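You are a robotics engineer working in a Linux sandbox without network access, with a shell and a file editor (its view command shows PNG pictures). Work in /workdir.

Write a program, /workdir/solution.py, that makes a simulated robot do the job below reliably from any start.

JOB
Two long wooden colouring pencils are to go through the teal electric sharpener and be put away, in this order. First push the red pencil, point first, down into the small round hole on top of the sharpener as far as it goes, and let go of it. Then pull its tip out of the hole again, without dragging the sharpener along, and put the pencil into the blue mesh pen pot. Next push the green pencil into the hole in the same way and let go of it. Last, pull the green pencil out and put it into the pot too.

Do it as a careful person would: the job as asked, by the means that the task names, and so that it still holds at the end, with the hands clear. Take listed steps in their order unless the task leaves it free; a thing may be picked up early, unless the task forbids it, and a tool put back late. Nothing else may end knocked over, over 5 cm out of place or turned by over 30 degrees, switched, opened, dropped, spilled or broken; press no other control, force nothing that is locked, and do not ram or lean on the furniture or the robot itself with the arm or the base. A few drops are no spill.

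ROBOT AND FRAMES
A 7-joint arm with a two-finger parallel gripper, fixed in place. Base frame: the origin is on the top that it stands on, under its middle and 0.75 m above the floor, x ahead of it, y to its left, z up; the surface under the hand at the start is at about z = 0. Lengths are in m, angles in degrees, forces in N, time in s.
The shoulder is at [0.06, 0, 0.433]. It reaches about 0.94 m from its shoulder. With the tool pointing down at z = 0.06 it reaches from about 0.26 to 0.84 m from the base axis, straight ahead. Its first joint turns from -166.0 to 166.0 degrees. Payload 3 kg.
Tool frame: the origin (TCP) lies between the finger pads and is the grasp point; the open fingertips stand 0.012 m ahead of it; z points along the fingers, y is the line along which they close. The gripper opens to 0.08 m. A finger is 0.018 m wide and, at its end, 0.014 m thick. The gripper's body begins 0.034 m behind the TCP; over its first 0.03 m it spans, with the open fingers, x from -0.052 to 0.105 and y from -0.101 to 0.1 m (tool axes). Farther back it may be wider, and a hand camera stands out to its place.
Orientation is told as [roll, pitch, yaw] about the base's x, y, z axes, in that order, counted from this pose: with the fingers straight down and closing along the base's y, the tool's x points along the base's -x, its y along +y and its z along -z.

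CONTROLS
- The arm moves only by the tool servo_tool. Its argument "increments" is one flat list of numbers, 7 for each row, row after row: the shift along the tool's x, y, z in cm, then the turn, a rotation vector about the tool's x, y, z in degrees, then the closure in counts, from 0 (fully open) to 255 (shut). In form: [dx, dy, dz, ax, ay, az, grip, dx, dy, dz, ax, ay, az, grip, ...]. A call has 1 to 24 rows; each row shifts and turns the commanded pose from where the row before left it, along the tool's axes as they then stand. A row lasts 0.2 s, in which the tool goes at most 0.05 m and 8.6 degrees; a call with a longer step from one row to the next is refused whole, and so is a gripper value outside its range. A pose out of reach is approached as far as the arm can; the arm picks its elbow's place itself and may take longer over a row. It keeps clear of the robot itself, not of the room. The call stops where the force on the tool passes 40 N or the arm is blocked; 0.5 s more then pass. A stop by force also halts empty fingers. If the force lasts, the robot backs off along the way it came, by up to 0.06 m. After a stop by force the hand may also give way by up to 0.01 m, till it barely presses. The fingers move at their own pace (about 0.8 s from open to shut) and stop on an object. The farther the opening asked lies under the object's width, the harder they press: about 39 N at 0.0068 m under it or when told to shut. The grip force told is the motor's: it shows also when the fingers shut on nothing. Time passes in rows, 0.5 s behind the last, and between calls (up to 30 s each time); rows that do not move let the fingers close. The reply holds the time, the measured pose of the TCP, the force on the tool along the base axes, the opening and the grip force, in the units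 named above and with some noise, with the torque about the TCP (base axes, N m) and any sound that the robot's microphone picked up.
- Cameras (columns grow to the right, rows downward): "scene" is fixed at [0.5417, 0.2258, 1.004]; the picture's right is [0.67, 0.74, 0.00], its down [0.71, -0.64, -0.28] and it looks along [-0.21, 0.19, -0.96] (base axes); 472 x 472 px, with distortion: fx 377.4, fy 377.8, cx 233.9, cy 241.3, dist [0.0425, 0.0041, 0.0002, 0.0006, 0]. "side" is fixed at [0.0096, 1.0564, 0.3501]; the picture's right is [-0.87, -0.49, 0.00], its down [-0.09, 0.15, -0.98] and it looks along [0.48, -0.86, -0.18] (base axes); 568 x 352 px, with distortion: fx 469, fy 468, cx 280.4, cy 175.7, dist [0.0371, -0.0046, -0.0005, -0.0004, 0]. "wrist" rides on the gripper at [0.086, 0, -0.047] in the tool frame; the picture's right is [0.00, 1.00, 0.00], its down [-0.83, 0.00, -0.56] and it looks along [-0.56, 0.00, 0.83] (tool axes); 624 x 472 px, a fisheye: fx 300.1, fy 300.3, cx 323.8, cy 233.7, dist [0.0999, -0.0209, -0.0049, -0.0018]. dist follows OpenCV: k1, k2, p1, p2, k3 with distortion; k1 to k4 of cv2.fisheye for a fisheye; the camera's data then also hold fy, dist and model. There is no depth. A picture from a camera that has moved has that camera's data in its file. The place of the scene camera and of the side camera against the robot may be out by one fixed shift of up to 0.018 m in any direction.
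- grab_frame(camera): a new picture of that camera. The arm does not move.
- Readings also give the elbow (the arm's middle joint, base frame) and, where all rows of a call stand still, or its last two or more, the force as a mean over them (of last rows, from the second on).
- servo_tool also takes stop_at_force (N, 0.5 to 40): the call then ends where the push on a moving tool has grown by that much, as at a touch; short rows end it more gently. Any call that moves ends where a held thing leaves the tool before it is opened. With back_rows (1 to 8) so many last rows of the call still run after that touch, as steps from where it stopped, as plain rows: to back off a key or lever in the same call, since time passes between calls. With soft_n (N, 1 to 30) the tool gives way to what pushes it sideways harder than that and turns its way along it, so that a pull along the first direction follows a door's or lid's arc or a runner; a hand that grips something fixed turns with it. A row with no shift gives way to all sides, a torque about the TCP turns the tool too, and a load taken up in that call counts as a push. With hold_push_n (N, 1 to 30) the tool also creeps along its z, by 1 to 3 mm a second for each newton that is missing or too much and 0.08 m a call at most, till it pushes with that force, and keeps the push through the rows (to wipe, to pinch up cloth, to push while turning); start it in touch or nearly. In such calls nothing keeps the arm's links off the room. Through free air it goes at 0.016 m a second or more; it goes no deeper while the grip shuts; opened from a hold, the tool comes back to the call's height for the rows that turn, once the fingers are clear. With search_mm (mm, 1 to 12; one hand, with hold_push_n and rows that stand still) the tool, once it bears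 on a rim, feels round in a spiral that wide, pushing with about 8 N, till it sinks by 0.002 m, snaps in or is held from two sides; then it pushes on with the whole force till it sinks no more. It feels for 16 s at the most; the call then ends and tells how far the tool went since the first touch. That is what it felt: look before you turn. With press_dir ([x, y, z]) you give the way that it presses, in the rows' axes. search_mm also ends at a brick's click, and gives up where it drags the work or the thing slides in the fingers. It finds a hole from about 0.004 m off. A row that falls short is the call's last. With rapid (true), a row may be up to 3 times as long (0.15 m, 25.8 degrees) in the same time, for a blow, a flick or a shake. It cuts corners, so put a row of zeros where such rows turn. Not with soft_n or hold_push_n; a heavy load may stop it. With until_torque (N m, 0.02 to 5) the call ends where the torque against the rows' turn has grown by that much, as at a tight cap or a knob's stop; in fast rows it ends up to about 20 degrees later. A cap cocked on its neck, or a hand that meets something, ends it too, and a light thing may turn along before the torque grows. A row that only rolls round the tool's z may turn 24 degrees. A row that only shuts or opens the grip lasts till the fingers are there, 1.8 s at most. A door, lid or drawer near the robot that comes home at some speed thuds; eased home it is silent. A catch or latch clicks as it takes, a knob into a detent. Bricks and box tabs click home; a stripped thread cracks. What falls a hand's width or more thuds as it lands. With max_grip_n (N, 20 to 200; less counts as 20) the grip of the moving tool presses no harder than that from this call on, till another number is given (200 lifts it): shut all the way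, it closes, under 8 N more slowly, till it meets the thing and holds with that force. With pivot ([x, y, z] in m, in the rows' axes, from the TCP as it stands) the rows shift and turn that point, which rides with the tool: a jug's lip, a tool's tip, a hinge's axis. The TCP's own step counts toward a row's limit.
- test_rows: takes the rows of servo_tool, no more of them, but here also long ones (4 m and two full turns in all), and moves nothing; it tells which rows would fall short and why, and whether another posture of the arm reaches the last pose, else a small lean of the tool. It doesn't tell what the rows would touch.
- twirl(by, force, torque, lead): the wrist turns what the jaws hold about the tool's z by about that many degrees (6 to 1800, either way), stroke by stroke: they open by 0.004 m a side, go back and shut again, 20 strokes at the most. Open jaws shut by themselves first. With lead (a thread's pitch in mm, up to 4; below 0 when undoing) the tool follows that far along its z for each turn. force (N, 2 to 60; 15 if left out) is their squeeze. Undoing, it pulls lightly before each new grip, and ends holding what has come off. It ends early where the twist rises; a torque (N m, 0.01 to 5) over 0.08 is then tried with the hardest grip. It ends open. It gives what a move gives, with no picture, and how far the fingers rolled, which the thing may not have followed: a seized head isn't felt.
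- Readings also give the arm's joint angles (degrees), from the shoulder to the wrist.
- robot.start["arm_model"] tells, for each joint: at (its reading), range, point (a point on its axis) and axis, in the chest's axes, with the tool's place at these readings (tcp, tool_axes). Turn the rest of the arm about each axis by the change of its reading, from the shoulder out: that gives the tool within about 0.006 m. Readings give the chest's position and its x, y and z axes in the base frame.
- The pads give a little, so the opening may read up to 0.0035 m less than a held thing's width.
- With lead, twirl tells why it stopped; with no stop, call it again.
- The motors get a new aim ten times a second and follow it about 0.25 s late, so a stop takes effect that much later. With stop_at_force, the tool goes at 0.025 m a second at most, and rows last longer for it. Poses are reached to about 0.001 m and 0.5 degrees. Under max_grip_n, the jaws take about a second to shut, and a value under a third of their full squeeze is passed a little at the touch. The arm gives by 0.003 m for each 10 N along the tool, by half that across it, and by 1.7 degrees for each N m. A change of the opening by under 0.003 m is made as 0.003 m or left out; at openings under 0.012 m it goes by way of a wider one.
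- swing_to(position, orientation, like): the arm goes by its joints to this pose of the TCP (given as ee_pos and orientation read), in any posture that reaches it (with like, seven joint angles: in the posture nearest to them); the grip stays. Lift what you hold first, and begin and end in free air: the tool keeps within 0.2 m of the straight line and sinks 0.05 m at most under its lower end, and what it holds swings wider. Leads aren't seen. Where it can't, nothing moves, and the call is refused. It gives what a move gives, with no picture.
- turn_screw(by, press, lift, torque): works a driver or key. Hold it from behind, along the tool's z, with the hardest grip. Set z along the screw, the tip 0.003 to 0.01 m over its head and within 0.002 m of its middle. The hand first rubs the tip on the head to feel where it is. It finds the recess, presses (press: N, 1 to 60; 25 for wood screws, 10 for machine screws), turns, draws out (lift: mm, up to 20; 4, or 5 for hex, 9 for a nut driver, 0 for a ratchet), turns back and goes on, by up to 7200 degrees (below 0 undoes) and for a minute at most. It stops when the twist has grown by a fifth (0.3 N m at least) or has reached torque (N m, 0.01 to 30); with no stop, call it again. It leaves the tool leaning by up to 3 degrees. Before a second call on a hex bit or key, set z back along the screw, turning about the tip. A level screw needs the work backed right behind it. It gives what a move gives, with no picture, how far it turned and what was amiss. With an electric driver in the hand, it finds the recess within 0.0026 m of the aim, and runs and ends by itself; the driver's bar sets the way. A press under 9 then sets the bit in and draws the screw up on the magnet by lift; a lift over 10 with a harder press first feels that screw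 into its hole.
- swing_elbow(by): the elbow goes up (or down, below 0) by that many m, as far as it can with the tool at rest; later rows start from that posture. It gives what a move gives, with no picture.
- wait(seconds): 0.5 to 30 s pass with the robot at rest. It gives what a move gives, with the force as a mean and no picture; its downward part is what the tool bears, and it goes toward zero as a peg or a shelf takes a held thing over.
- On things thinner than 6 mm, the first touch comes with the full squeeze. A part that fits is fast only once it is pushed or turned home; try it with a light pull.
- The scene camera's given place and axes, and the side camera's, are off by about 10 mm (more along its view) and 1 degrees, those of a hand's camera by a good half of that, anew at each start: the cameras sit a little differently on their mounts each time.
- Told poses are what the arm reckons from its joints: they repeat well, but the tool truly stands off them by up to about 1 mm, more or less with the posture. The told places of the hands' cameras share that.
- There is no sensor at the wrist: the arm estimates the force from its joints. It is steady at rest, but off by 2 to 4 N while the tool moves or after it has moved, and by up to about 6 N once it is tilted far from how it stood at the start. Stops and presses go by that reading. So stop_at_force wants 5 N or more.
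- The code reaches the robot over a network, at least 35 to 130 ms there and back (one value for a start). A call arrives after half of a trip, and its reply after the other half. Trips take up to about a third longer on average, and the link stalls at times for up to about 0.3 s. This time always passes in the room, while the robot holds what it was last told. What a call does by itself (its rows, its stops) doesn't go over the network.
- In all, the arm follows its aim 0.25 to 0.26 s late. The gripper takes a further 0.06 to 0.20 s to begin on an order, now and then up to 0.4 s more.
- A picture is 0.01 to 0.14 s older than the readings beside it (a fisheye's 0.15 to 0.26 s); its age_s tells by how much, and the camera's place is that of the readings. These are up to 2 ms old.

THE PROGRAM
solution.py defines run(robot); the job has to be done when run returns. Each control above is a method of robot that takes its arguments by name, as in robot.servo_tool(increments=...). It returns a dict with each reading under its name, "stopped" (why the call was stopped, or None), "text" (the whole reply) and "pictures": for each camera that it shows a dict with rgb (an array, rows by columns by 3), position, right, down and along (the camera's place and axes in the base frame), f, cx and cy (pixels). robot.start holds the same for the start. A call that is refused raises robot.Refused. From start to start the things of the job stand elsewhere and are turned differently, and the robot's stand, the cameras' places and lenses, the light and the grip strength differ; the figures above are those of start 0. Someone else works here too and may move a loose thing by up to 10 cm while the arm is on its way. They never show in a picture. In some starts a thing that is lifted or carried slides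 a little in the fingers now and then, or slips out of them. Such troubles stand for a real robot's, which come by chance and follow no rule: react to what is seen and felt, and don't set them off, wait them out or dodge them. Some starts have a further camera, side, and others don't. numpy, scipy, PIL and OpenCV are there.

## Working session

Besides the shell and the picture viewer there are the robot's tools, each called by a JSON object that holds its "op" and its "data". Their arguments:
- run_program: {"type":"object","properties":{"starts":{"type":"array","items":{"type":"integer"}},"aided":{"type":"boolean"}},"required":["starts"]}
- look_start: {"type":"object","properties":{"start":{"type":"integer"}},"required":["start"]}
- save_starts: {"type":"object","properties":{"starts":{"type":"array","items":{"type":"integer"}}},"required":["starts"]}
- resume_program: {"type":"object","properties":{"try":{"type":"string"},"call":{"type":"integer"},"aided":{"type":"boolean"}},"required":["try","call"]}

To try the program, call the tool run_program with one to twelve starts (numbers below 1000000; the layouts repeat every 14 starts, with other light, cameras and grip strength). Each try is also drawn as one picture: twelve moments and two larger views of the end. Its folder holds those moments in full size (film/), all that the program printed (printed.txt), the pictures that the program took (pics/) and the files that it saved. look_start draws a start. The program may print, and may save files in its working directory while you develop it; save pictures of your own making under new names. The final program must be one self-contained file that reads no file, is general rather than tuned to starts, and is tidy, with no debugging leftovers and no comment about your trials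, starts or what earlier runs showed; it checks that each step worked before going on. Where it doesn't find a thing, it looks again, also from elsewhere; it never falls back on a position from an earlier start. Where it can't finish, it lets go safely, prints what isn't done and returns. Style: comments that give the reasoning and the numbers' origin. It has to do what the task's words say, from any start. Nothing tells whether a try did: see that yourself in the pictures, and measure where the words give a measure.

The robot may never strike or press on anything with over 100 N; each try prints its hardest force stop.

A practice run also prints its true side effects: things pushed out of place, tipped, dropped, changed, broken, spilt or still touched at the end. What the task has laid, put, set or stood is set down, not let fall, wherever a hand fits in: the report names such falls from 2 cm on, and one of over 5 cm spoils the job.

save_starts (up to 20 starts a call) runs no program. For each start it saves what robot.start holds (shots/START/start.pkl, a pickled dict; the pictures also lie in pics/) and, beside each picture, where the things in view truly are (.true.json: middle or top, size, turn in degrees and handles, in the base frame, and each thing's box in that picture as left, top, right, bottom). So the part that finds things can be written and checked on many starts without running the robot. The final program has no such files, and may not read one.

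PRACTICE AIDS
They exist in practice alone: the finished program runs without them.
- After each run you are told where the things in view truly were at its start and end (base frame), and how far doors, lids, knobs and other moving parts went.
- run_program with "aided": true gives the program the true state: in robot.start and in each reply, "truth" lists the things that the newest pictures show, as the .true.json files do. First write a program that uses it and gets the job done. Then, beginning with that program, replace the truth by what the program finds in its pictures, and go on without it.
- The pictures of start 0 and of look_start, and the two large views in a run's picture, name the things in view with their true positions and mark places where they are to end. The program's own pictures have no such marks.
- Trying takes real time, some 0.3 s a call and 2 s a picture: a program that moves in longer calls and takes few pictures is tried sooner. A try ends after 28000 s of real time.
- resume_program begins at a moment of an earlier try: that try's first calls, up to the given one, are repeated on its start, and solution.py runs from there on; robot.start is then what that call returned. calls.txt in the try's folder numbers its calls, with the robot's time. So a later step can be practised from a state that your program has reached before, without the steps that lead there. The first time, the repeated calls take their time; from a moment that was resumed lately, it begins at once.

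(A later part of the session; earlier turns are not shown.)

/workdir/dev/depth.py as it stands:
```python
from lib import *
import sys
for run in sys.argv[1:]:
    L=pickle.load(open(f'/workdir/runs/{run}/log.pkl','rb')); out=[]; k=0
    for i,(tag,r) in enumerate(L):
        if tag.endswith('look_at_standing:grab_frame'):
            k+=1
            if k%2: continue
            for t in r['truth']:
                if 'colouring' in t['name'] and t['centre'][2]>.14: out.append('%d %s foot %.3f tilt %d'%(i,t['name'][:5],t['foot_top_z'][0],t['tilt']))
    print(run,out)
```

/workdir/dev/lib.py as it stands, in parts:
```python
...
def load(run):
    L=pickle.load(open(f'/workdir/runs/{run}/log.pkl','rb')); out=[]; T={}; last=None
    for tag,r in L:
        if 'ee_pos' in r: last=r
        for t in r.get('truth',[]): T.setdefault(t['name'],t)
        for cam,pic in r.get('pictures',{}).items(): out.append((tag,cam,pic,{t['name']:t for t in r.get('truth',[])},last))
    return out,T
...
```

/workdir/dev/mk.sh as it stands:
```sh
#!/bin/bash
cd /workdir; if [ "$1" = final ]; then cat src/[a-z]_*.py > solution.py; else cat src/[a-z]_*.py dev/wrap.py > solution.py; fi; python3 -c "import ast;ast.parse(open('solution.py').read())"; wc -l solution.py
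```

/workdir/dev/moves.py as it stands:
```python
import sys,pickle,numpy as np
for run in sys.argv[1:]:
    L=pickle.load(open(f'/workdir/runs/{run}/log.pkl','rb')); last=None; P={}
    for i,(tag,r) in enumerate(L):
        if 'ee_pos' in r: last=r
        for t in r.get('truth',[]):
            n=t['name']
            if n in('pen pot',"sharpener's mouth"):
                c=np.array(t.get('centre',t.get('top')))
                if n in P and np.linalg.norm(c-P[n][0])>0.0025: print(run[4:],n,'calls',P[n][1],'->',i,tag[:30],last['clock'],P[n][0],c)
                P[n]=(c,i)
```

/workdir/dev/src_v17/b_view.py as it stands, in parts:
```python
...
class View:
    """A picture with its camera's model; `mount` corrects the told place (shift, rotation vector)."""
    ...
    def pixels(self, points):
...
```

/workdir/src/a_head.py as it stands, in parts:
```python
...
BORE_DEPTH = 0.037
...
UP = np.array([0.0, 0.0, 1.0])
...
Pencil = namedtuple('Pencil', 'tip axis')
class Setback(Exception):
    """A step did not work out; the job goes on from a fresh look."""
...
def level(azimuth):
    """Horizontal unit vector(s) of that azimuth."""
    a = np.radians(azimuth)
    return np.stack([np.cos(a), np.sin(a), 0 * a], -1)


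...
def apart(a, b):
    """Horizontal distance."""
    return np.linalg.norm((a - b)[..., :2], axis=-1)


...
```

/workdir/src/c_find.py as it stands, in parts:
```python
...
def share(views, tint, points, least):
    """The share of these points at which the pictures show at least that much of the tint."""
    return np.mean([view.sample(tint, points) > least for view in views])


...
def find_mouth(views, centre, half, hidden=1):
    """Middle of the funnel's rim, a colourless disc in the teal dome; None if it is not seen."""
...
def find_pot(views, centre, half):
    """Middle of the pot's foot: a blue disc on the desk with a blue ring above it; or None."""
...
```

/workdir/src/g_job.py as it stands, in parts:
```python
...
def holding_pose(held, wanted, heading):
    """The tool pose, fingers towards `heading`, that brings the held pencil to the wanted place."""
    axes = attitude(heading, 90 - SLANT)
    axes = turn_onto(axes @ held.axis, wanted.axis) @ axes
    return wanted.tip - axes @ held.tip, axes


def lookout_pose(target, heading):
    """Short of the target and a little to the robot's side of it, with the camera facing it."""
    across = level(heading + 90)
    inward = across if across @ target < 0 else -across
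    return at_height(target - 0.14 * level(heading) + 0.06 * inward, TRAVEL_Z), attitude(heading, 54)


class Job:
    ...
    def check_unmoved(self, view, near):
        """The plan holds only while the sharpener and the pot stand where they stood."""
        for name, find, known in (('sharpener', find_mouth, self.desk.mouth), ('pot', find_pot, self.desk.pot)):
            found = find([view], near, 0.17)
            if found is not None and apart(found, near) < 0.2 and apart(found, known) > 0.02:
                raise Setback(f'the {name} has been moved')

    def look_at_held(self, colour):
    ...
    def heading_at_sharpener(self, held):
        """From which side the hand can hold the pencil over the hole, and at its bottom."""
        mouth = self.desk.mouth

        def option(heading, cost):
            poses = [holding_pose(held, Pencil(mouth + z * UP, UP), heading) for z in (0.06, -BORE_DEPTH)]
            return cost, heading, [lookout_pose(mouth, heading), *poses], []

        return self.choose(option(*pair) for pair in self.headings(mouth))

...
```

```bash
cd /workdir && grep -B9 -A3 "has been moved" runs/018_start32/out.txt | cut -c1-200; echo; grep -B8 -A4 "fell short" runs/018_start50/out.txt | cut -c1-200; cd dev; python3 depth.py $(cd ../runs; ls -d 018_*); python3 moves.py $(cd ../runs; ls -d 018_*)
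```

```text
  33 pick_up/touch_desk:servo_tool 51.8 [0.6294, 0.3765, 0.0173] [0.2, -11.9, -45.0] F [-1.2, -1.0, 1.3] w 0.0258  
  34 pick_up/touch_desk:servo_tool 54.7 [0.6287, 0.376, 0.0142] [0.2, -11.9, -45.0] F [-1.2, -0.5, 1.6] w 0.0259 stopped in row 12: the force on the tool changed by as much as was asked; the commanded
  35 pick_up:servo_tool 56.3 [0.6287, 0.376, 0.0142] [0.2, -11.9, -45.0] F [-0.7, -0.3, 0.7] w 0.0067  
  36 pick_up:servo_tool 57.9 [0.6289, 0.3761, 0.0336] [0.2, -11.9, -45.0] F [-0.4, 0.0, -0.8] w 0.0067  
    > choose  ([0.2489 0.2457 0.0142],[[-0.8894  0.417   0.1874] [ 0.408   0.9089 -0.086 ] [-0.2062  0.     -0.9785]]) 0.5s
  37 lay_down:servo_tool 61.3 [0.6277, 0.3762, 0.3492] [0.1, -11.9, -45.0] F [-0.7, 1.4, 0.0] w 0.0067  
  38 lay_down:swing_to 64.1 [0.2485, 0.2456, 0.3499] [0.1, -11.9, -24.7] F [0.0, 1.8, 1.9] w 0.0067  
  39 lay_down:servo_tool 65.7 [0.2492, 0.2457, 0.2006] [0.1, -11.9, -24.7] F [-0.9, 1.4, 1.9] w 0.0067  
    > find_mouth  [0.3857 0.2557 0.118 ] 0.0s
red pencil: the sharpener has been moved
  42 survey:servo_tool 68.5 [0.2489, 0.2459, 0.3505] [0.1, -11.8, -24.7] F [-1.6, 0.5, -0.7] w 0.0067  
  43 survey:servo_tool 69.9 [0.2493, 0.2459, 0.4489] [0.0, -11.9, -24.7] F [-1.8, 0.3, -0.3] w 0.0067  
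  44 survey:swing_to 76.1 [0.5519, 0.2763, 0.4499] [0.0, -0.2, 171.3] F [-1.9, 0.7, 2.6] w 0.0067  

    > measure_held ['red'] P(-132.1 0.0 36.3 | 0.980 0.000 -0.197) 0.0s
    > find_mouth  [0.7707 0.0951 0.118 ] 0.0s
  50 push_in:servo_tool 73.9 [0.7708, 0.1048, 0.2443] [0.1, 78.4, 87.9] F [4.2, -0.2, 0.6] w 0.0067  
  51 push_in:servo_tool 74.7 [0.7707, 0.1049, 0.2415] [0.1, 78.4, 87.9] F [3.0, 0.0, 1.6] w 0.0067  
  52 push_in:servo_tool 78.9 [0.771, 0.1049, 0.2227] [-0.1, 78.4, 87.8] F [3.7, 0.1, 2.4] w 0.0067  
  53 push_in:servo_tool 82.5 [0.7698, 0.1047, 0.2145] [-0.7, 78.9, 87.4] F [2.3, 0.9, 3.1] w 0.0067 stopped in row 15: the force on the tool changed by as much as was asked; the commanded pose now lie
  54 push_in:servo_tool 84.3 [0.7696, 0.1048, 0.2136] [-0.7, 78.9, 87.5] F [4.3, -0.1, 1.6] w 0.0696  
  55 look_at_standing:servo_tool 85.2 [0.7684, 0.1077, 0.2134] [-0.8, 78.9, 87.5] F [3.7, -0.4, 2.1] w 0.0696  
red pencil: the arm fell short of its aim
  56 survey:servo_tool 87.1 [0.7688, 0.1066, 0.3506] [-0.7, 78.9, 87.4] F [3.4, -0.6, 0.7] w 0.0696  
  57 survey:servo_tool 88.5 [0.7695, 0.1078, 0.3504] [-0.7, 78.9, 87.4] F [3.3, -0.4, 0.6] w 0.0799  
  58 survey:servo_tool 89.8 [0.7695, 0.1074, 0.4498] [-0.4, 78.7, 87.8] F [2.4, -0.5, 1.5] w 0.0799  
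  59 survey:swing_to 92.5 [0.5737, 0.2271, 0.4501] [-0.1, 0.1, 166.7] F [-0.1, -1.3, -0.1] w 0.0799  
--
    > measure_held ['green'] P(-130.4 0.7 36.9 | 0.980 0.000 -0.198) 0.0s
    > find_mouth  [0.7702 0.0954 0.118 ] 0.0s
  168 push_in:servo_tool 253.5 [0.7711, 0.1061, 0.2429] [-0.8, 78.4, 86.9] F [2.7, 0.3, 2.3] w 0.0067  
  169 push_in:servo_tool 254.3 [0.7713, 0.1061, 0.2402] [-0.8, 78.4, 87.0] F [3.9, -0.5, 1.9] w 0.0067  
  170 push_in:servo_tool 259.0 [0.7696, 0.1059, 0.2224] [-0.4, 78.3, 87.3] F [4.5, 0.5, 2.4] w 0.0067  
  171 push_in:servo_tool 262.2 [0.7689, 0.1039, 0.2171] [-1.3, 78.2, 86.0] F [4.5, 0.1, 2.7] w 0.0059 stopped in row 13: the force on the tool changed by as much as was asked; the commanded pose now l
  172 push_in:servo_tool 264.0 [0.7682, 0.1038, 0.2165] [0.2, 78.3, 87.4] F [3.4, 0.0, 1.7] w 0.0703  
  173 look_at_standing:servo_tool 264.9 [0.7662, 0.106, 0.217] [1.4, 78.2, 88.6] F [3.3, 0.3, 1.0] w 0.0703  
green pencil: the arm fell short of its aim
  174 survey:servo_tool 266.5 [0.7667, 0.1056, 0.3496] [1.5, 78.0, 88.7] F [3.5, 0.0, 1.5] w 0.0703  
  175 survey:servo_tool 267.9 [0.7668, 0.1055, 0.3494] [1.4, 78.0, 88.6] F [3.4, 0.2, 1.8] w 0.0799  
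  176 survey:servo_tool 269.3 [0.7664, 0.1054, 0.4501] [1.7, 77.9, 88.9] F [3.2, -0.8, 1.0] w 0.0799  
  177 survey:swing_to 274.2 [0.4406, 0.3151, 0.4497] [-0.1, -0.2, -53.3] F [-0.3, -1.1, -0.1] w 0.0799  
018_start28 ['58 blunt foot 0.081 tilt 176', '132 colou foot 0.081 tilt 178']
018_start29 ['58 blunt foot 0.081 tilt 178', '132 colou foot 0.080 tilt 173']
018_start30 ['62 blunt foot 0.081 tilt 178', '136 colou foot 0.080 tilt 173']
018_start31 ['95 blunt foot 0.081 tilt 179', '169 colou foot 0.080 tilt 174']
018_start32 ['110 blunt foot 0.081 tilt 175', '184 colou foot 0.081 tilt 176']
018_start33 ['98 blunt foot 0.081 tilt 178', '173 colou foot 0.081 tilt 177']
018_start34 ['95 blunt foot 0.081 tilt 175', '169 colou foot 0.081 tilt 180']
018_start35 ['95 blunt foot 0.081 tilt 177', '176 colou foot 0.081 tilt 178']
018_start37 ['101 blunt foot 0.081 tilt 178', '178 colou foot 0.081 tilt 176']
018_start38 ['105 blunt foot 0.081 tilt 177', '179 colou foot 0.081 tilt 177']
018_start39 ['95 blunt foot 0.081 tilt 178', '169 colou foot 0.080 tilt 173']
018_start50 ['77 blunt foot 0.081 tilt 176', '105 blunt foot 0.081 tilt 175', '195 colou foot 0.080 tilt 174', '226 colou foot 0.081 tilt 179']
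```

```bash
cd /workdir && python3 - <<'E'
import pickle
L=pickle.load(open('runs/018_start50/log.pkl','rb'))
print(L[0][1]['arm_model']['range'])
for i in (55,173): print(i,L[i][0],L[i][1]['text'][:900],'\n')
for i in list(range(36,60))+list(range(64,86))+[171,172,173]:
    r=L[i][1]
    if 'joint angles' in r and 'wait' not in L[i][0]: print(i,L[i][0],r['ee_pos'],r['orientation'],r['joint angles'])
E
grep -h "choose" runs/018_start50/out.txt | cut -c1-100
```

```text
[[-164.0, 164.0], [-99.0, 99.0], [-164.0, 164.0], [6.0, 174.0], [-164.0, 164.0], [-33.0, 179.0], [-209.0, 119.0]]
55 look_at_standing:servo_tool clock: 85.2
ee_pos: [0.7684, 0.1077, 0.2134]
orientation: [-0.8, 78.9, 87.5]
wrist_force: [3.7, -0.4, 2.1]
wrist_torque: [0.1, 0.06, -0.54]
width: 0.0696
grip_force: 0.0
joint angles: [31.0, 89.3, -23.4, 23.9, -45.5, 106.4, -63.6]
elbow: [0.349, 0.135, 0.3609]
out of reach, approached as far as the arm can: row 1 (row 1: the arm is stretched; short by 0.017 m and 0.0 degrees)
joints allow a turn about the tool's z of: [190.0, -140.0]
chest position: [-0.0001, 0.0, 0.4329]
chest axes: [[1.0, 0.0, 0.0], [0.0, 1.0, 0.0], [0.0, 0.0, 1.0]] 

173 look_at_standing:servo_tool clock: 264.9
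ee_pos: [0.7662, 0.106, 0.217]
orientation: [1.4, 78.2, 88.6]
wrist_force: [3.3, 0.3, 1.0]
wrist_torque: [0.08, 0.03, -0.51]
width: 0.0703
grip_force: 0.0
joint angles: [38.3, 89.2, -46.2, 31.7, -22.1, 101.5, -66.1]
elbow: [0.3458, 0.1499, 0.3811]
out of reach, approached as far as the arm can: row 1 (row 1: the arm is stretched; short by 0.018 m and 0.0 degrees)
joints allow a turn about the tool's z of: [190.0, -140.0]
chest position: [-0.0001, 0.0, 0.4329]
chest axes: [[1.0, 0.0, 0.0001], [0.0, 1.0, 0.0], [-0.0001, 0.0, 1.0]] 

36 pick_up:servo_tool [0.6381, 0.3644, 0.0331] [0.0, -12.1, 134.8] [23.2, 62.4, 8.5, 82.8, 6.5, 38.9, -112.5]
37 push_in/look_ahead:servo_tool [0.6387, 0.3639, 0.3496] [0.0, -12.3, 134.7] [20.3, 30.3, 11.2, 88.2, 6.9, 65.2, -107.7]
38 push_in/look_ahead:swing_to [0.7056, 0.2395, 0.35] [0.2, 54.1, 88.1] [33.3, 53.1, -0.4, 55.2, -43.0, 104.9, -53.5]
41 push_in:servo_tool [0.7696, 0.1046, 0.3154] [-1.8, 77.9, 86.4] [30.5, 66.6, -11.9, 48.4, -57.1, 104.8, -60.3]
44 push_in/aim_at_mouth:servo_tool [0.7711, 0.1045, 0.2699] [0.7, 79.9, 88.5] [30.0, 76.0, -12.8, 39.1, -56.9, 106.6, -61.1]
47 push_in/aim_at_mouth:servo_tool [0.771, 0.1045, 0.2698] [0.2, 78.4, 88.0] [29.8, 74.4, -12.2, 41.1, -56.2, 105.5, -60.2]
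50 push_in:servo_tool [0.7708, 0.1048, 0.2443] [0.1, 78.4, 87.9] [29.4, 78.8, -12.3, 36.6, -55.7, 105.8, -60.1]
51 push_in:servo_tool [0.7707, 0.1049, 0.2415] [0.1, 78.4, 87.9] [29.3, 79.5, -12.4, 35.6, -55.6, 106.0, -60.3]
52 push_in:servo_tool [0.771, 0.1049, 0.2227] [-0.1, 78.4, 87.8] [28.3, 87.1, -12.7, 24.9, -55.7, 107.9, -62.8]
53 push_in:servo_tool [0.7698, 0.1047, 0.2145] [-0.7, 78.9, 87.4] [30.6, 88.0, -21.5, 26.0, -47.4, 106.0, -62.8]
54 push_in:servo_tool [0.7696, 0.1048, 0.2136] [-0.7, 78.9, 87.5] [30.6, 88.0, -21.5, 26.0, -47.3, 106.0, -62.8]
55 look_at_standing:servo_tool [0.7684, 0.1077, 0.2134] [-0.8, 78.9, 87.5] [31.0, 89.3, -23.4, 23.9, -45.5, 106.4, -63.6]
56 survey:servo_tool [0.7688, 0.1066, 0.3506] [-0.7, 78.9, 87.4] [37.0, 65.7, -25.5, 49.7, -47.7, 102.5, -65.0]
57 survey:servo_tool [0.7695, 0.1078, 0.3504] [-0.7, 78.9, 87.4] [36.9, 66.0, -25.5, 49.1, -47.7, 102.7, -65.2]
58 survey:servo_tool [0.7695, 0.1074, 0.4498] [-0.4, 78.7, 87.8] [37.7, 59.8, -27.4, 47.5, -50.0, 105.6, -72.8]
59 survey:swing_to [0.5737, 0.2271, 0.4501] [-0.1, 0.1, 166.7] [25.4, 1.5, -1.5, 113.8, 0.1, 64.6, -142.9]
65 survey:swing_to [0.411, 0.2738, 0.45] [0.1, 5.0, -18.4] [34.7, -16.9, 1.5, 133.5, 5.0, 66.3, 52.5]
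68 look_at_standing/look_ahead:swing_to [0.6797, 0.2176, 0.3503] [-0.1, 53.8, 102.4] [31.1, 35.0, 2.1, 86.3, -50.4, 86.6, -52.9]
71 look_at_standing:servo_tool [0.7505, 0.1752, 0.2818] [-0.4, 78.2, 102.2] [35.2, 59.0, -7.2, 65.9, -64.5, 95.0, -53.1]
72 look_at_standing:servo_tool [0.7819, 0.1521, 0.2523] [-0.7, 78.2, 101.8] [32.3, 66.9, -8.3, 56.2, -64.7, 93.1, -55.6]
75 look_at_standing:servo_tool [0.7334, 0.1408, 0.2521] [0.8, 77.9, 103.6] [34.0, 55.3, -7.7, 76.6, -65.1, 90.2, -47.6]
78 pull_out:servo_tool [0.7621, 0.1437, 0.2295] [6.1, 81.5, 108.3] [33.7, 66.4, -9.3, 62.1, -65.7, 93.6, -52.0]
79 pull_out:servo_tool [0.7703, 0.1054, 0.2222] [9.7, 81.9, 112.6] [31.6, 64.7, -10.6, 66.7, -67.4, 89.4, -50.7]
80 pull_out:servo_tool [0.7703, 0.1055, 0.2223] [9.6, 81.9, 112.4] [31.6, 64.7, -10.6, 66.7, -67.4, 89.4, -50.7]
81 pull_out:servo_tool [0.7703, 0.1094, 0.2789] [9.6, 81.9, 112.4] [32.6, 58.1, -11.2, 70.4, -67.7, 90.3, -53.4]
84 pull_out:servo_tool [0.6813, 0.2172, 0.3506] [-0.4, 53.6, 101.9] [32.3, 35.2, 0.3, 86.0, -49.4, 86.1, -53.2]
85 push_in/look_ahead:swing_to [0.6806, 0.2181, 0.3496] [0.3, 54.0, 103.0] [30.6, 35.3, 2.9, 86.0, -51.0, 86.9, -53.1]
171 push_in:servo_tool [0.7689, 0.1039, 0.2171] [-1.3, 78.2, 86.0] [34.3, 89.1, -36.5, 27.2, -31.9, 104.0, -64.6]
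172 push_in:servo_tool [0.7682, 0.1038, 0.2165] [0.2, 78.3, 87.4] [34.1, 89.2, -36.1, 26.8, -32.3, 104.3, -64.9]
173 look_at_standing:servo_tool [0.7662, 0.106, 0.217] [1.4, 78.2, 88.6] [38.3, 89.2, -46.2, 31.7, -22.1, 101.5, -66.1]
    > choose  (0.135,1) 0.1s
    > choose  (0.135,1) 0.1s
    > choose  -92.044 0.1s
    > choose  -77.416 0.1s
    > choose  -77.410 0.1s
    > choose  (92.266,14,0) 0.3s
    > choose  (0.135,1) 0.1s
    > choose  (0.135,1) 0.1s
    > choose  -92.377 0.1s
    > choose  -77.427 0.1s
    > choose  -77.410 0.1s
    > choose  (107.266,8,-0.017) 0.2s
```

```bash
cd /workdir/dev && cat pic.py; python3 pic.py 018_start32 1 1.2 41
```

```text
import sys,pickle,cv2,numpy as np
# pic.py run cols scale call...   (wrist picture taken at or after that call)
run,cols,sc=sys.argv[1],int(sys.argv[2]),float(sys.argv[3]); L=pickle.load(open(f'/workdir/runs/{run}/log.pkl','rb')); ims=[]
for a in sys.argv[4:]:
    i=int(a)
    while 'wrist' not in L[i][1].get('pictures',{}): i+=1
    im=cv2.resize(L[i][1]['pictures']['wrist']['rgb'][...,::-1].copy(),None,fx=sc,fy=sc,interpolation=cv2.INTER_AREA if sc<1 else cv2.INTER_CUBIC); cv2.putText(im,str(i),(5,20),0,0.7,(0,0,255),2); ims.append(im)
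while len(ims)%cols: ims.append(0*ims[0])
cv2.imwrite('/workdir/dev/s.png',np.vstack([np.hstack(ims[k:k+cols]) for k in range(0,len(ims),cols)]))
```

View /workdir/dev/s.png

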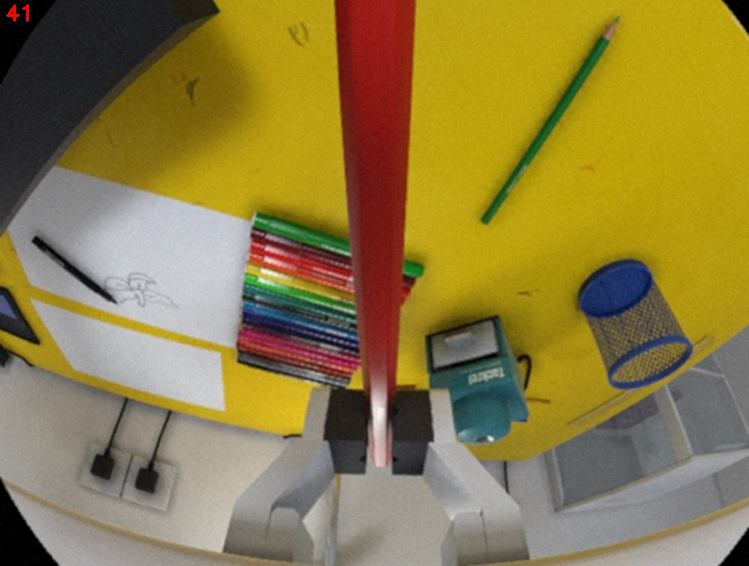

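```bash
cd /workdir && python3 - <<'E'
def sub(f, old, new):
    s = open('src/'+f).read()
    assert s.count(old) == 1, (f, old, s.count(old))
    open('src/'+f, 'w').write(s.replace(old, new))
sub('g_job.py','''        for name, find, known in (('sharpener', find_mouth, self.desk.mouth), ('pot', find_pot, self.desk.pot)):
            found = find([view], near, 0.17)
            if found is not None and apart(found, near) < 0.2 and apart(found, known) > 0.02:
                raise Setback(f'the {name} has been moved')
''','''        def elsewhere(found, known):
            return found is not None and apart(found, near) < 0.2 and apart(found, known) > 0.02

        if elsewhere(find_pot([view], near, 0.17), self.desk.pot):
            raise Setback('the pot has been moved')
        mouth = find_mouth([view], near, 0.17)
        if elsewhere(mouth, self.desk.mouth):
            # From the side, the tray's window looks like a funnel, but one with no body under it.
            body = mouth - np.arange(0.02, 0.11, 0.01)[:, None] * UP
            if share([view], 'yellow', body, 0.45) < 0.3:
                raise Setback('the sharpener has been moved')
''')
sub('g_job.py','''        """From which side the hand can hold the pencil over the hole, and at its bottom."""
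        mouth = self.desk.mouth

        def option(heading, cost):
            poses = [holding_pose(held, Pencil(mouth + z * UP, UP), heading) for z in (0.06, -BORE_DEPTH)]
            return cost, heading, [lookout_pose(mouth, heading), *poses], []
''','''        """From which side the hand can hold the pencil over the hole, push it home and back away."""
        mouth = self.desk.mouth
        bottom = mouth - BORE_DEPTH * UP

        def option(heading, cost):
            tips = mouth + 0.06 * UP, bottom, bottom - 0.06 * level(heading)
            poses = [holding_pose(held, Pencil(tip, UP), heading) for tip in tips]
            return cost, heading, [lookout_pose(mouth, heading), *poses], []
''')
E
dev/mk.sh; cat dev/lib.py; cd dev; python3 - <<'E'
from lib import *
L=pickle.load(open('/workdir/runs/018_start32/log.pkl','rb'))
v=View(L[41][1]['pictures']['wrist'])
m=np.array([0.3857,0.2557,0.118]); print(v.pixels(m)*1.2)
for mm in (m,np.array([0.516,0.229,0.118])):
    body = mm - np.arange(0.02, 0.11, 0.01)[:, None] * UP
    print(share([v],'yellow',body,0.45))
E
```

```text
1265 solution.py
import glob,pickle,json
src=''.join(open(f).read() for f in sorted(glob.glob('/workdir/src/[a-z]_*.py')))
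exec(compile(src,'solution','exec'))
np.set_printoptions(precision=4, suppress=True, linewidth=170)
def load(run):
    L=pickle.load(open(f'/workdir/runs/{run}/log.pkl','rb')); out=[]; T={}; last=None
    for tag,r in L:
        if 'ee_pos' in r: last=r
        for t in r.get('truth',[]): T.setdefault(t['name'],t)
        for cam,pic in r.get('pictures',{}).items(): out.append((tag,cam,pic,{t['name']:t for t in r.get('truth',[])},last))
    return out,T
RUNS={s:f'003_start{s}' for s in range(1,13)}; RUNS[13]='005_start13'; RUNS[22]='005_start22'
NAME=dict(red='blunt colouring pencil',green='colouring pencil',mouth="sharpener's mouth",pot='pen pot')
def tp(T,k):
    t=T[NAME[k]]; return np.array(t.get('centre',t.get('top')))
def R_of(o): return Rotation.from_euler('xyz',o,degrees=True).as_matrix()@np.diag([-1.,1,-1])
def held_set(runs):
    """Views with a held pencil: (run, call, tag, view, colour, tcp, axes, true Pencil in the tool frame, Pencil at the grasp)."""
    import os; out=[]
    for run in runs:
        f=f'/workdir/dev/held_{run}.pkl'
        if not os.path.exists(f):
            L=pickle.load(open(f'/workdir/runs/{run}/log.pkl','rb')); M=Mount(); rows=[]; last=None; depth=0.011; grasp=None; gid=0
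            M.learn([View(r['pictures']['wrist'],M.error) for tag,r in L[1:] if 'wrist' in r.get('pictures',{}) and ('survey' in tag or 'look_ahead' in tag or 'pick_up' in tag)][:8])
            for i,(tag,r) in enumerate(L):
                if 'ee_pos' in r:
                    if last and last['width']>0.012>r['width']: depth=0.003 if 'pull_out' in tag else 0.0105; gid=i
                    last=r
                if 'wrist' in r.get('pictures',{}) and 0.004<last['width']<0.012:
                    tcp=np.array(last['ee_pos']); R=R_of(last['orientation']); c=[]
                    for t in r.get('truth',[]):
                        if 'colouring pencil' in t['name']:
                            m=(np.array(t['centre'])-tcp)@R
                            if np.linalg.norm(m)<0.1 and abs(m[1])<0.003: c.append((abs(m[1]),m,t))
                    if not c: continue
                    _,m,t=min(c,key=lambda x:x[0]); ph=np.radians(np.arange(-30,60,.1)); ax=np.column_stack([np.cos(ph),0*ph,-np.sin(ph)])
                    tilt=np.degrees(np.arccos(np.clip(-(ax@R.T)[:,2],-1,1)))
                    k=np.argmin(((tilt-t['tilt'])/.5)**2+((m[2]+m[0]*np.tan(ph)-depth)/.0015)**2+((np.degrees(ph)-12)/8)**2)
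                    rows.append((run,i,tag,r['pictures']['wrist'],M.error.copy(),'red' if t['name'][0]=='b' else 'green',tcp,R,m-t['size'][2]/2*ax[k],ax[k],gid,t['size'][2]))
            pickle.dump(rows,open(f,'wb'))
        out+=pickle.load(open(f,'rb'))
    return out
[488.1403 381.2779]
0.5555555555555556
0.0
```

{"op": "run_program", "data": {"starts": [50,64,78,46,40,41,42,43,44,45,47,48], "aided": true}}

```text
start 50: the program ran to its end; ended at 261 s after 175 calls; force stops 0; side effects: none; picture: runs/019_start50/film.png
truly, at the start (base frame, m): blunt colouring pencil middle [0.604, 0.4, 0.004], turned -135.0 degrees; sharpener's mouth top [0.77, 0.094, 0.08], turned -67.0 degrees; pen pot middle [0.495, 0.562, 0.049], turned -140.0 degrees; colouring pencil middle [0.292, 0.345, 0.004], turned -135.0 degrees; left lamp head middle [0.694, -0.045, 0.332], turned to 0.0 degrees (shut 0.0, open -35.0); felt pen cap middle [0.427, 0.142, 0.006], turned -49.0 degrees; magenta felt pen cap middle [0.487, 0.082, 0.006], turned -50.0 degrees; navy felt pen middle [0.42, 0.082, 0.006], turned 41.0 degrees; sky felt pen middle [0.411, 0.092, 0.006], turned -49.0 degrees; felt pen middle [0.432, 0.071, 0.006], turned -49.0 degrees; forest felt pen middle [0.4, 0.1, 0.006], turned -49.0 degrees; raspberry felt pen middle [0.442, 0.062, 0.006], turned -50.0 degrees; lime felt pen middle [0.381, 0.12, 0.006], turned -49.0 degrees; rust felt pen cap middle [0.504, 0.061, 0.006], turned -50.0 degrees; salmon felt pen middle [0.458, 0.04, 0.006], turned -50.0 degrees; felt pen middle [0.372, 0.13, 0.006], turned -48.0 degrees
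truly, at the end (base frame, m): blunt colouring pencil middle [0.494, 0.576, 0.074], turned 103.0 degrees; sharpener's mouth top [0.77, 0.094, 0.08], turned -67.0 degrees; pen pot middle [0.495, 0.561, 0.049], turned -140.0 degrees; colouring pencil middle [0.483, 0.574, 0.077], turned 32.0 degrees; left lamp head middle [0.694, -0.045, 0.332], turned to 0.0 degrees (shut 0.0, open -35.0)
truly, parts that move: left lamp head turns from 0 (shut) to -35 (open) degrees: 0 at the start, 0 to 0 on the way, 0 at the end; left table drawer slides from 0 (shut) to 320 (open) mm: 0 at the start, 0 to 0 on the way, 0 at the end; left lamp switch turns from -12 (shut) to 12 (open) degrees: 12 at the start, 12 to 12 on the way, 12 at the end
Both pencils have been through the sharpener and stand in the pot.
 calls 175

start 64: the program ran to its end; ended at 259 s after 182 calls; force stops 0; side effects: none; picture: runs/019_start64/film.png
truly, at the start (base frame, m): blunt colouring pencil middle [0.604, 0.4, 0.004], turned -135.0 degrees; sharpener's mouth top [0.77, 0.094, 0.08], turned -67.0 degrees; pen pot middle [0.495, 0.562, 0.049], turned -140.0 degrees; colouring pencil middle [0.292, 0.345, 0.004], turned -135.0 degrees; felt pen middle [0.333, 0.171, 0.006], turned -48.0 degrees; wine felt pen middle [0.341, 0.16, 0.006], turned 42.0 degrees; felt pen middle [0.352, 0.151, 0.006], turned -48.0 degrees; felt pen middle [0.362, 0.142, 0.006], turned -48.0 degrees; felt pen middle [0.372, 0.13, 0.006], turned -48.0 degrees; felt pen cap middle [0.427, 0.142, 0.006], turned -49.0 degrees; lime felt pen middle [0.381, 0.12, 0.006], turned -49.0 degrees; felt pen cap middle [0.29, 0.133, 0.006], turned -48.0 degrees; wine felt pen cap middle [0.299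, 0.122, 0.006], turned 42.0 degrees; felt pen cap middle [0.309, 0.113, 0.006], turned -48.0 degrees; forest felt pen middle [0.4, 0.1, 0.006], turned -49.0 degrees; felt pen middle [0.384, 0.104, 0.006], turned -49.0 degrees
truly, at the end (base frame, m): blunt colouring pencil middle [0.495, 0.576, 0.074], turned 13.0 degrees; sharpener's mouth top [0.77, 0.094, 0.08], turned -67.0 degrees; pen pot middle [0.495, 0.562, 0.049], turned -140.0 degrees; colouring pencil middle [0.486, 0.574, 0.075], turned 78.0 degrees; left lamp head middle [0.694, -0.045, 0.332], turned to 0.0 degrees (shut 0.0, open -35.0)
truly, parts that move: left lamp head turns from 0 (shut) to -35 (open) degrees: 0 at the start, 0 to 0 on the way, 0 at the end; left lamp switch turns from -12 (shut) to 12 (open) degrees: 12 at the start, 12 to 12 on the way, 12 at the end
Both pencils have been through the sharpener and stand in the pot.
 calls 180

start 78: the program ran to its end; ended at 270 s after 186 calls; force stops 1, the hardest at 40 N; side effects: none; picture: runs/019_start78/film.png
truly, at the start (base frame, m): blunt colouring pencil middle [0.604, 0.4, 0.004], turned -135.0 degrees; sharpener's mouth top [0.77, 0.094, 0.08], turned -67.0 degrees; pen pot middle [0.495, 0.562, 0.049], turned -140.0 degrees; colouring pencil middle [0.292, 0.345, 0.004], turned -135.0 degrees; felt pen middle [0.333, 0.171, 0.006], turned -48.0 degrees; wine felt pen middle [0.341, 0.16, 0.006], turned 42.0 degrees; felt pen middle [0.352, 0.151, 0.006], turned -48.0 degrees; felt pen middle [0.362, 0.142, 0.006], turned -48.0 degrees; felt pen cap middle [0.427, 0.142, 0.006], turned -49.0 degrees; felt pen middle [0.372, 0.13, 0.006], turned -48.0 degrees; lime felt pen middle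 [0.381, 0.12, 0.006], turned -49.0 degrees; forest felt pen middle [0.4, 0.1, 0.006], turned -49.0 degrees; sky felt pen middle [0.411, 0.092, 0.006], turned -49.0 degrees; felt pen middle [0.384, 0.104, 0.006], turned -49.0 degrees; navy felt pen middle [0.42, 0.082, 0.006], turned 41.0 degrees; felt pen cap middle [0.29, 0.133, 0.006], turned -48.0 degrees
truly, at the end (base frame, m): blunt colouring pencil middle [0.495, 0.576, 0.074], turned 42.0 degrees; sharpener's mouth top [0.77, 0.094, 0.08], turned -67.0 degrees; pen pot middle [0.495, 0.561, 0.049], turned -140.0 degrees; colouring pencil middle [0.486, 0.575, 0.076], turned 25.0 degrees; left lamp head middle [0.694, -0.045, 0.332], turned to 0.0 degrees (shut 0.0, open -35.0)
truly, parts that move: left lamp head turns from 0 (shut) to -35 (open) degrees: 0 at the start, 0 to 0 on the way, 0 at the end; left lamp switch turns from -12 (shut) to 12 (open) degrees: 12 at the start, 12 to 12 on the way, 12 at the end
green pencil: the pencil is not seen
Both pencils have been through the sharpener and stand in the pot.
 calls 186

start 46: the program ran to its end; ended at 325 s after 212 calls; force stops 0; side effects: none; picture: runs/019_start46/film.png
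truly, at the start (base frame, m): blunt colouring pencil middle [0.604, 0.4, 0.004], turned -135.0 degrees; sharpener's mouth top [0.516, 0.229, 0.08], turned -87.0 degrees; pen pot middle [0.491, 0.395, 0.049], turned 76.0 degrees; colouring pencil middle [0.292, 0.345, 0.004], turned -135.0 degrees
truly, at the end (base frame, m): blunt colouring pencil middle [0.486, 0.408, 0.073], turned 11.0 degrees; sharpener's mouth top [0.516, 0.229, 0.08], turned -87.0 degrees; pen pot middle [0.491, 0.394, 0.049], turned 75.0 degrees; colouring pencil middle [0.494, 0.41, 0.076], turned -88.0 degrees; left lamp head middle [0.694, -0.045, 0.332], turned to 0.0 degrees (shut 0.0, open -35.0); electric pencil sharpener middle [0.534, 0.23, 0.059], turned -87.0 degrees; shavings tray middle [0.503, 0.228, 0.027], turned -87.0 degrees
truly, parts that move: left lamp head turns from 0 (shut) to -35 (open) degrees: 0 at the start, 0 to 0 on the way, 0 at the end
Both pencils have been through the sharpener and stand in the pot.
 calls 212

start 40: the program ran to its end; ended at 329 s after 209 calls; force stops 0; side effects: none; picture: runs/019_start40/film.png
truly, at the start (base frame, m): blunt colouring pencil middle [0.604, 0.329, 0.004], turned -135.0 degrees; sharpener's mouth top [0.578, 0.218, 0.08], turned -161.0 degrees; pen pot middle [0.533, 0.547, 0.049], turned 60.0 degrees; colouring pencil middle [0.292, 0.274, 0.004], turned -135.0 degrees; electric pencil sharpener middle [0.584, 0.201, 0.059], turned -161.0 degrees; felt pen middle [0.352, 0.081, 0.006], turned -48.0 degrees; wine felt pen middle [0.341, 0.09, 0.006], turned 42.0 degrees; felt pen middle [0.333, 0.101, 0.006], turned -48.0 degrees; felt pen middle [0.362, 0.071, 0.006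], turned -48.0 degrees; felt pen cap middle [0.428, 0.071, 0.006], turned -49.0 degrees; felt pen middle [0.372, 0.059, 0.006], turned -48.0 degrees; lime felt pen middle [0.381, 0.049, 0.006], turned -49.0 degrees; forest felt pen middle [0.4, 0.029, 0.006], turned -49.0 degrees; sky felt pen middle [0.411, 0.021, 0.006], turned -49.0 degrees; felt pen middle [0.384, 0.033, 0.006], turned -49.0 degrees; navy felt pen middle [0.42, 0.011, 0.006], turned 41.0 degrees
truly, at the end (base frame, m): blunt colouring pencil middle [0.536, 0.562, 0.074], turned 37.0 degrees; sharpener's mouth top [0.578, 0.218, 0.08], turned -161.0 degrees; pen pot middle [0.533, 0.547, 0.049], turned 60.0 degrees; colouring pencil middle [0.522, 0.56, 0.075], turned 15.0 degrees; electric pencil sharpener middle [0.584, 0.201, 0.059], turned -161.0 degrees; left lamp head middle [0.694, -0.116, 0.332], turned to 0.0 degrees (shut 0.0, open -35.0); shavings tray middle [0.574, 0.23, 0.027], turned -161.0 degrees
truly, parts that move: left lamp head turns from 0 (shut) to -35 (open) degrees: 0 at the start, 0 to 0 on the way, 0 at the end; left table drawer slides from 0 (shut) to 320 (open) mm: 0 at the start, 0 to 0 on the way, 0 at the end
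Both pencils have been through the sharpener and stand in the pot.
 calls 209

start 41: the program ran to its end; ended at 316 s after 215 calls; force stops 0; side effects: none; picture: runs/019_start41/film.png
truly, at the start (base frame, m): blunt colouring pencil middle [0.604, 0.4, 0.004], turned -135.0 degrees; sharpener's mouth top [0.561, 0.254, 0.08], turned -1.0 degrees; pen pot middle [0.492, 0.6, 0.049], turned -59.0 degrees; colouring pencil middle [0.292, 0.345, 0.004], turned -135.0 degrees; electric pencil sharpener middle [0.561, 0.272, 0.059], turned -1.0 degrees; felt pen cap middle [0.427, 0.142, 0.006], turned -49.0 degrees; left lamp head middle [0.694, -0.045, 0.332], turned to 0.0 degrees (shut 0.0, open -35.0); felt pen middle [0.352, 0.151, 0.006], turned -48.0 degrees; wine felt pen middle [0.341, 0.16, 0.006], turned 42.0 degrees; felt pen middle [0.362, 0.142, 0.006], turned -48.0 degrees; felt pen middle [0.333, 0.171, 0.006], turned -48.0 degrees; shavings tray middle [0.561, 0.241, 0.027], turned -1.0 degrees; felt pen middle [0.372, 0.13, 0.006], turned -48.0 degrees; lime felt pen middle [0.381, 0.12, 0.006], turned -49.0 degrees; forest felt pen middle [0.4, 0.1, 0.006], turned -49.0 degrees; sky felt pen middle [0.411, 0.092, 0.006], turned -49.0 degrees
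truly, at the end (base frame, m): blunt colouring pencil middle [0.488, 0.613, 0.074], turned 17.0 degrees; sharpener's mouth top [0.561, 0.254, 0.08], turned -1.0 degrees; pen pot middle [0.492, 0.6, 0.049], turned -59.0 degrees; colouring pencil middle [0.482, 0.61, 0.078], turned 54.0 degrees; electric pencil sharpener middle [0.561, 0.272, 0.059], turned -1.0 degrees; left lamp head middle [0.694, -0.045, 0.332], turned to 0.0 degrees (shut 0.0, open -35.0); shavings tray middle [0.561, 0.241, 0.027], turned -1.0 degrees
truly, parts that move: left lamp head turns from 0 (shut) to -35 (open) degrees: 0 at the start, 0 to 0 on the way, 0 at the end; left table drawer slides from 0 (shut) to 320 (open) mm: 0 at the start, 0 to 0 on the way, 0 at the end
Both pencils have been through the sharpener and stand in the pot.
 calls 215

start 42: the program ran to its end; ended at 262 s after 175 calls; force stops 0; side effects: none; picture: runs/019_start42/film.png
truly, at the start (base frame, m): blunt colouring pencil middle [0.569, 0.365, 0.004], turned -135.0 degrees; sharpener's mouth top [0.472, 0.18, 0.08], turned -135.0 degrees; pen pot middle [0.612, 0.579, 0.049], turned -166.0 degrees; colouring pencil middle [0.256, 0.309, 0.004], turned -135.0 degrees; electric pencil sharpener middle [0.485, 0.167, 0.059], turned -135.0 degrees; left lamp head middle [0.658, -0.081, 0.332], turned to 0.0 degrees (shut 0.0, open -35.0); shavings tray middle [0.463, 0.189, 0.027], turned -135.0 degrees; felt pen cap middle [0.392, 0.107, 0.006], turned -49.0 degrees; felt pen middle [0.337, 0.095, 0.006], turned -48.0 degrees; felt pen middle [0.327, 0.107, 0.006], turned -48.0 degrees; lime felt pen middle [0.346, 0.084, 0.006], turned -49.0 degrees; felt pen middle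 [0.317, 0.116, 0.006], turned -48.0 degrees; forest felt pen middle [0.365, 0.064, 0.006], turned -49.0 degrees; wine felt pen middle [0.306, 0.125, 0.006], turned 42.0 degrees; sky felt pen middle [0.376, 0.056, 0.006], turned -49.0 degrees; felt pen middle [0.297, 0.136, 0.006], turned -48.0 degrees
truly, at the end (base frame, m): blunt colouring pencil middle [0.61, 0.593, 0.073], turned 63.0 degrees; sharpener's mouth top [0.472, 0.18, 0.08], turned -135.0 degrees; pen pot middle [0.612, 0.579, 0.049], turned -166.0 degrees; colouring pencil middle [0.599, 0.593, 0.077], turned 7.0 degrees; left lamp head middle [0.658, -0.081, 0.332], turned to 0.0 degrees (shut 0.0, open -35.0); electric pencil sharpener middle [0.485, 0.167, 0.059], turned -135.0 degrees; shavings tray middle [0.463, 0.189, 0.027], turned -135.0 degrees
truly, parts that move: left lamp head turns from 0 (shut) to -35 (open) degrees: 0 at the start, 0 to 0 on the way, 0 at the end; left table drawer slides from 0 (shut) to 320 (open) mm: 0 at the start, 0 to 0 on the way, 0 at the end
Both pencils have been through the sharpener and stand in the pot.
 calls 175

start 43: the program ran to its end; ended at 250 s after 169 calls; force stops 0; side effects: none; picture: runs/019_start43/film.png
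truly, at the start (base frame, m): blunt colouring pencil middle [0.604, 0.329, 0.004], turned -135.0 degrees; sharpener's mouth top [0.495, 0.14, 0.08], turned -87.0 degrees; pen pot middle [0.518, 0.547, 0.049], turned 9.0 degrees; colouring pencil middle [0.292, 0.274, 0.004], turned -135.0 degrees; left lamp head middle [0.694, -0.116, 0.332], turned to 0.0 degrees (shut 0.0, open -35.0); electric pencil sharpener middle [0.513, 0.141, 0.059], turned -87.0 degrees; shavings tray middle [0.482, 0.139, 0.027], turned -87.0 degrees; felt pen cap middle [0.428, 0.071, 0.006], turned -49.0 degrees; magenta felt pen cap middle [0.487, 0.011, 0.006], turned -50.0 degrees; sky felt pen middle [0.411, 0.021, 0.006], turned -49.0 degrees; forest felt pen middle [0.4, 0.029, 0.006], turned -49.0 degrees; lime felt pen middle [0.381, 0.049, 0.006], turned -49.0 degrees; felt pen middle [0.372, 0.059, 0.006], turned -48.0 degrees; navy felt pen middle [0.42, 0.011, 0.006], turned 41.0 degrees; felt pen middle [0.362, 0.071, 0.006], turned -48.0 degrees; felt pen middle [0.432, 0.0, 0.006], turned -49.0 degrees
truly, at the end (base frame, m): blunt colouring pencil middle [0.518, 0.561, 0.074], turned 30.0 degrees; sharpener's mouth top [0.495, 0.14, 0.08], turned -87.0 degrees; pen pot middle [0.518, 0.547, 0.049], turned 9.0 degrees; colouring pencil middle [0.508, 0.56, 0.076], turned 27.0 degrees; electric pencil sharpener middle [0.513, 0.141, 0.059], turned -87.0 degrees; left lamp head middle [0.694, -0.116, 0.332], turned to 0.0 degrees (shut 0.0, open -35.0); shavings tray middle [0.482, 0.139, 0.027], turned -87.0 degrees
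truly, parts that move: left lamp head turns from 0 (shut) to -35 (open) degrees: 0 at the start, 0 to 0 on the way, 0 at the end; left table drawer slides from 0 (shut) to 320 (open) mm: 0 at the start, 0 to 0 on the way, 0 at the end
Both pencils have been through the sharpener and stand in the pot.
 calls 169

start 44: the program ran to its end; ended at 255 s after 169 calls; force stops 0; side effects: none; picture: runs/019_start44/film.png
truly, at the start (base frame, m): blunt colouring pencil middle [0.604, 0.4, 0.004], turned -135.0 degrees; sharpener's mouth top [0.539, 0.198, 0.08], turned 58.0 degrees; pen pot middle [0.638, 0.607, 0.049], turned -89.0 degrees; colouring pencil middle [0.292, 0.345, 0.004], turned -135.0 degrees; electric pencil sharpener middle [0.524, 0.207, 0.059], turned 58.0 degrees; left lamp head middle [0.694, -0.045, 0.332], turned to 0.0 degrees (shut 0.0, open -35.0); shavings tray middle [0.55, 0.191, 0.027], turned 58.0 degrees; felt pen cap middle [0.427, 0.142, 0.006], turned -49.0 degrees; felt pen middle [0.333, 0.171, 0.006], turned -48.0 degrees; wine felt pen middle [0.341, 0.16, 0.006], turned 42.0 degrees; felt pen middle [0.352, 0.151, 0.006], turned -48.0 degrees; felt pen middle [0.362, 0.142, 0.006], turned -48.0 degrees; felt pen middle [0.372, 0.13, 0.006], turned -48.0 degrees; lime felt pen middle [0.381, 0.12, 0.006], turned -49.0 degrees; forest felt pen middle [0.4, 0.1, 0.006], turned -49.0 degrees; sky felt pen middle [0.411, 0.092, 0.006], turned -49.0 degrees
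truly, at the end (base frame, m): blunt colouring pencil middle [0.639, 0.621, 0.074], turned 28.0 degrees; sharpener's mouth top [0.539, 0.198, 0.08], turned 58.0 degrees; pen pot middle [0.638, 0.607, 0.049], turned -89.0 degrees; colouring pencil middle [0.633, 0.618, 0.079], turned 73.0 degrees; left lamp head middle [0.694, -0.045, 0.332], turned to 0.0 degrees (shut 0.0, open -35.0); electric pencil sharpener middle [0.524, 0.207, 0.059], turned 58.0 degrees; shavings tray middle [0.55, 0.191, 0.027], turned 58.0 degrees
truly, parts that move: left lamp head turns from 0 (shut) to -35 (open) degrees: 0 at the start, 0 to 0 on the way, 0 at the end
Both pencils have been through the sharpener and stand in the pot.
 calls 169

start 45: the program ran to its end; ended at 365 s after 225 calls; force stops 0; side effects: none; picture: runs/019_start45/film.png
truly, at the start (base frame, m): blunt colouring pencil middle [0.604, 0.4, 0.004], turned -135.0 degrees; sharpener's mouth top [0.549, 0.251, 0.08], turned 126.0 degrees; pen pot middle [0.641, 0.609, 0.049], turned -174.0 degrees; colouring pencil middle [0.292, 0.345, 0.004], turned -135.0 degrees; left lamp head middle [0.694, -0.045, 0.332], turned to 0.0 degrees (shut 0.0, open -35.0); electric pencil sharpener middle [0.535, 0.24, 0.059], turned 126.0 degrees; felt pen cap middle [0.427, 0.142, 0.006], turned -49.0 degrees; lime felt pen middle [0.381, 0.12, 0.006], turned -49.0 degrees; felt pen middle [0.372, 0.13, 0.006], turned -48.0 degrees; felt pen middle [0.362, 0.142, 0.006], turned -48.0 degrees; forest felt pen middle [0.4, 0.1, 0.006], turned -49.0 degrees; sky felt pen middle [0.411, 0.092, 0.006], turned -49.0 degrees; felt pen middle [0.352, 0.151, 0.006], turned -48.0 degrees;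 navy felt pen middle [0.42, 0.082, 0.006], turned 41.0 degrees; wine felt pen middle [0.341, 0.16, 0.006], turned 42.0 degrees; felt pen middle [0.384, 0.104, 0.006], turned -49.0 degrees
truly, at the end (base frame, m): blunt colouring pencil middle [0.652, 0.619, 0.074], turned -69.0 degrees; sharpener's mouth top [0.549, 0.251, 0.08], turned 126.0 degrees; pen pot middle [0.641, 0.609, 0.049], turned -174.0 degrees; colouring pencil middle [0.657, 0.61, 0.076], turned -135.0 degrees; electric pencil sharpener middle [0.535, 0.24, 0.059], turned 126.0 degrees
truly, parts that move: left lamp head turns from 0 (shut) to -35 (open) degrees: 0 at the start, 0 to 0 on the way, 0 at the end
red pencil: the pot has been moved
Both pencils have been through the sharpener and stand in the pot.
 calls 225

start 47: the program ran to its end; ended at 328 s after 206 calls; force stops 0; side effects: none; picture: runs/019_start47/film.png
truly, at the start (base frame, m): blunt colouring pencil middle [0.604, 0.329, 0.004], turned -135.0 degrees; sharpener's mouth top [0.575, 0.174, 0.08], turned -9.0 degrees; pen pot middle [0.486, 0.533, 0.049], turned 61.0 degrees; colouring pencil middle [0.292, 0.274, 0.004], turned -135.0 degrees
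truly, at the end (base frame, m): blunt colouring pencil middle [0.486, 0.548, 0.074], turned -73.0 degrees; sharpener's mouth top [0.575, 0.174, 0.08], turned -9.0 degrees; pen pot middle [0.486, 0.533, 0.049], turned 61.0 degrees; colouring pencil middle [0.479, 0.547, 0.076], turned 95.0 degrees; electric pencil sharpener middle [0.577, 0.192, 0.059], turned -9.0 degrees; left lamp head middle [0.694, -0.116, 0.332], turned to 0.0 degrees (shut 0.0, open -35.0); shavings tray middle [0.573, 0.161, 0.027], turned -9.0 degrees
truly, parts that move: left lamp head turns from 0 (shut) to -35 (open) degrees: 0 at the start, 0 to 0 on the way, 0 at the end; left table drawer slides from 0 (shut) to 320 (open) mm: 0 at the start, 0 to 0 on the way, 0 at the end
Both pencils have been through the sharpener and stand in the pot.
 calls 206

start 48: the program ran to its end; ended at 329 s after 207 calls; force stops 0; side effects: none; picture: runs/019_start48/film.png
truly, at the start (base frame, m): blunt colouring pencil middle [0.604, 0.329, 0.004], turned -135.0 degrees; sharpener's mouth top [0.596, 0.172, 0.08], turned 134.0 degrees; pen pot middle [0.601, 0.57, 0.049], turned 6.0 degrees; colouring pencil middle [0.292, 0.274, 0.004], turned -135.0 degrees; electric pencil sharpener middle [0.583, 0.16, 0.059], turned 134.0 degrees; felt pen middle [0.333, 0.101, 0.006], turned -48.0 degrees; wine felt pen middle [0.341, 0.09, 0.006], turned 42.0 degrees; felt pen middle [0.352, 0.081, 0.006], turned -48.0 degrees; felt pen middle [0.362, 0.071, 0.006], turned -48.0 degrees; shavings tray middle [0.605, 0.182, 0.027], turned 134.0 degrees; left table drawer middle [0.38, 0.256, -0.095], slid to 0.0 (shut 0.0, open 0.32); felt pen cap middle [0.428, 0.071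, 0.006], turned -49.0 degrees; felt pen middle [0.372, 0.059, 0.006], turned -48.0 degrees
truly, at the end (base frame, m): blunt colouring pencil middle [0.6, 0.584, 0.074], turned 27.0 degrees; sharpener's mouth top [0.596, 0.172, 0.08], turned 134.0 degrees; pen pot middle [0.601, 0.57, 0.049], turned 6.0 degrees; colouring pencil middle [0.594, 0.581, 0.078], turned 70.0 degrees; left lamp head middle [0.694, -0.116, 0.332], turned to 0.0 degrees (shut 0.0, open -35.0); electric pencil sharpener middle [0.583, 0.16, 0.059], turned 134.0 degrees; shavings tray middle [0.605, 0.182, 0.027], turned 134.0 degrees
truly, parts that move: left table drawer slides from 0 (shut) to 320 (open) mm: 0 at the start, 0 to 0 on the way, 0 at the end; left lamp head turns from 0 (shut) to -35 (open) degrees: 0 at the start, 0 to 0 on the way, 0 at the end
Both pencils have been through the sharpener and stand in the pot.
 calls 207
```

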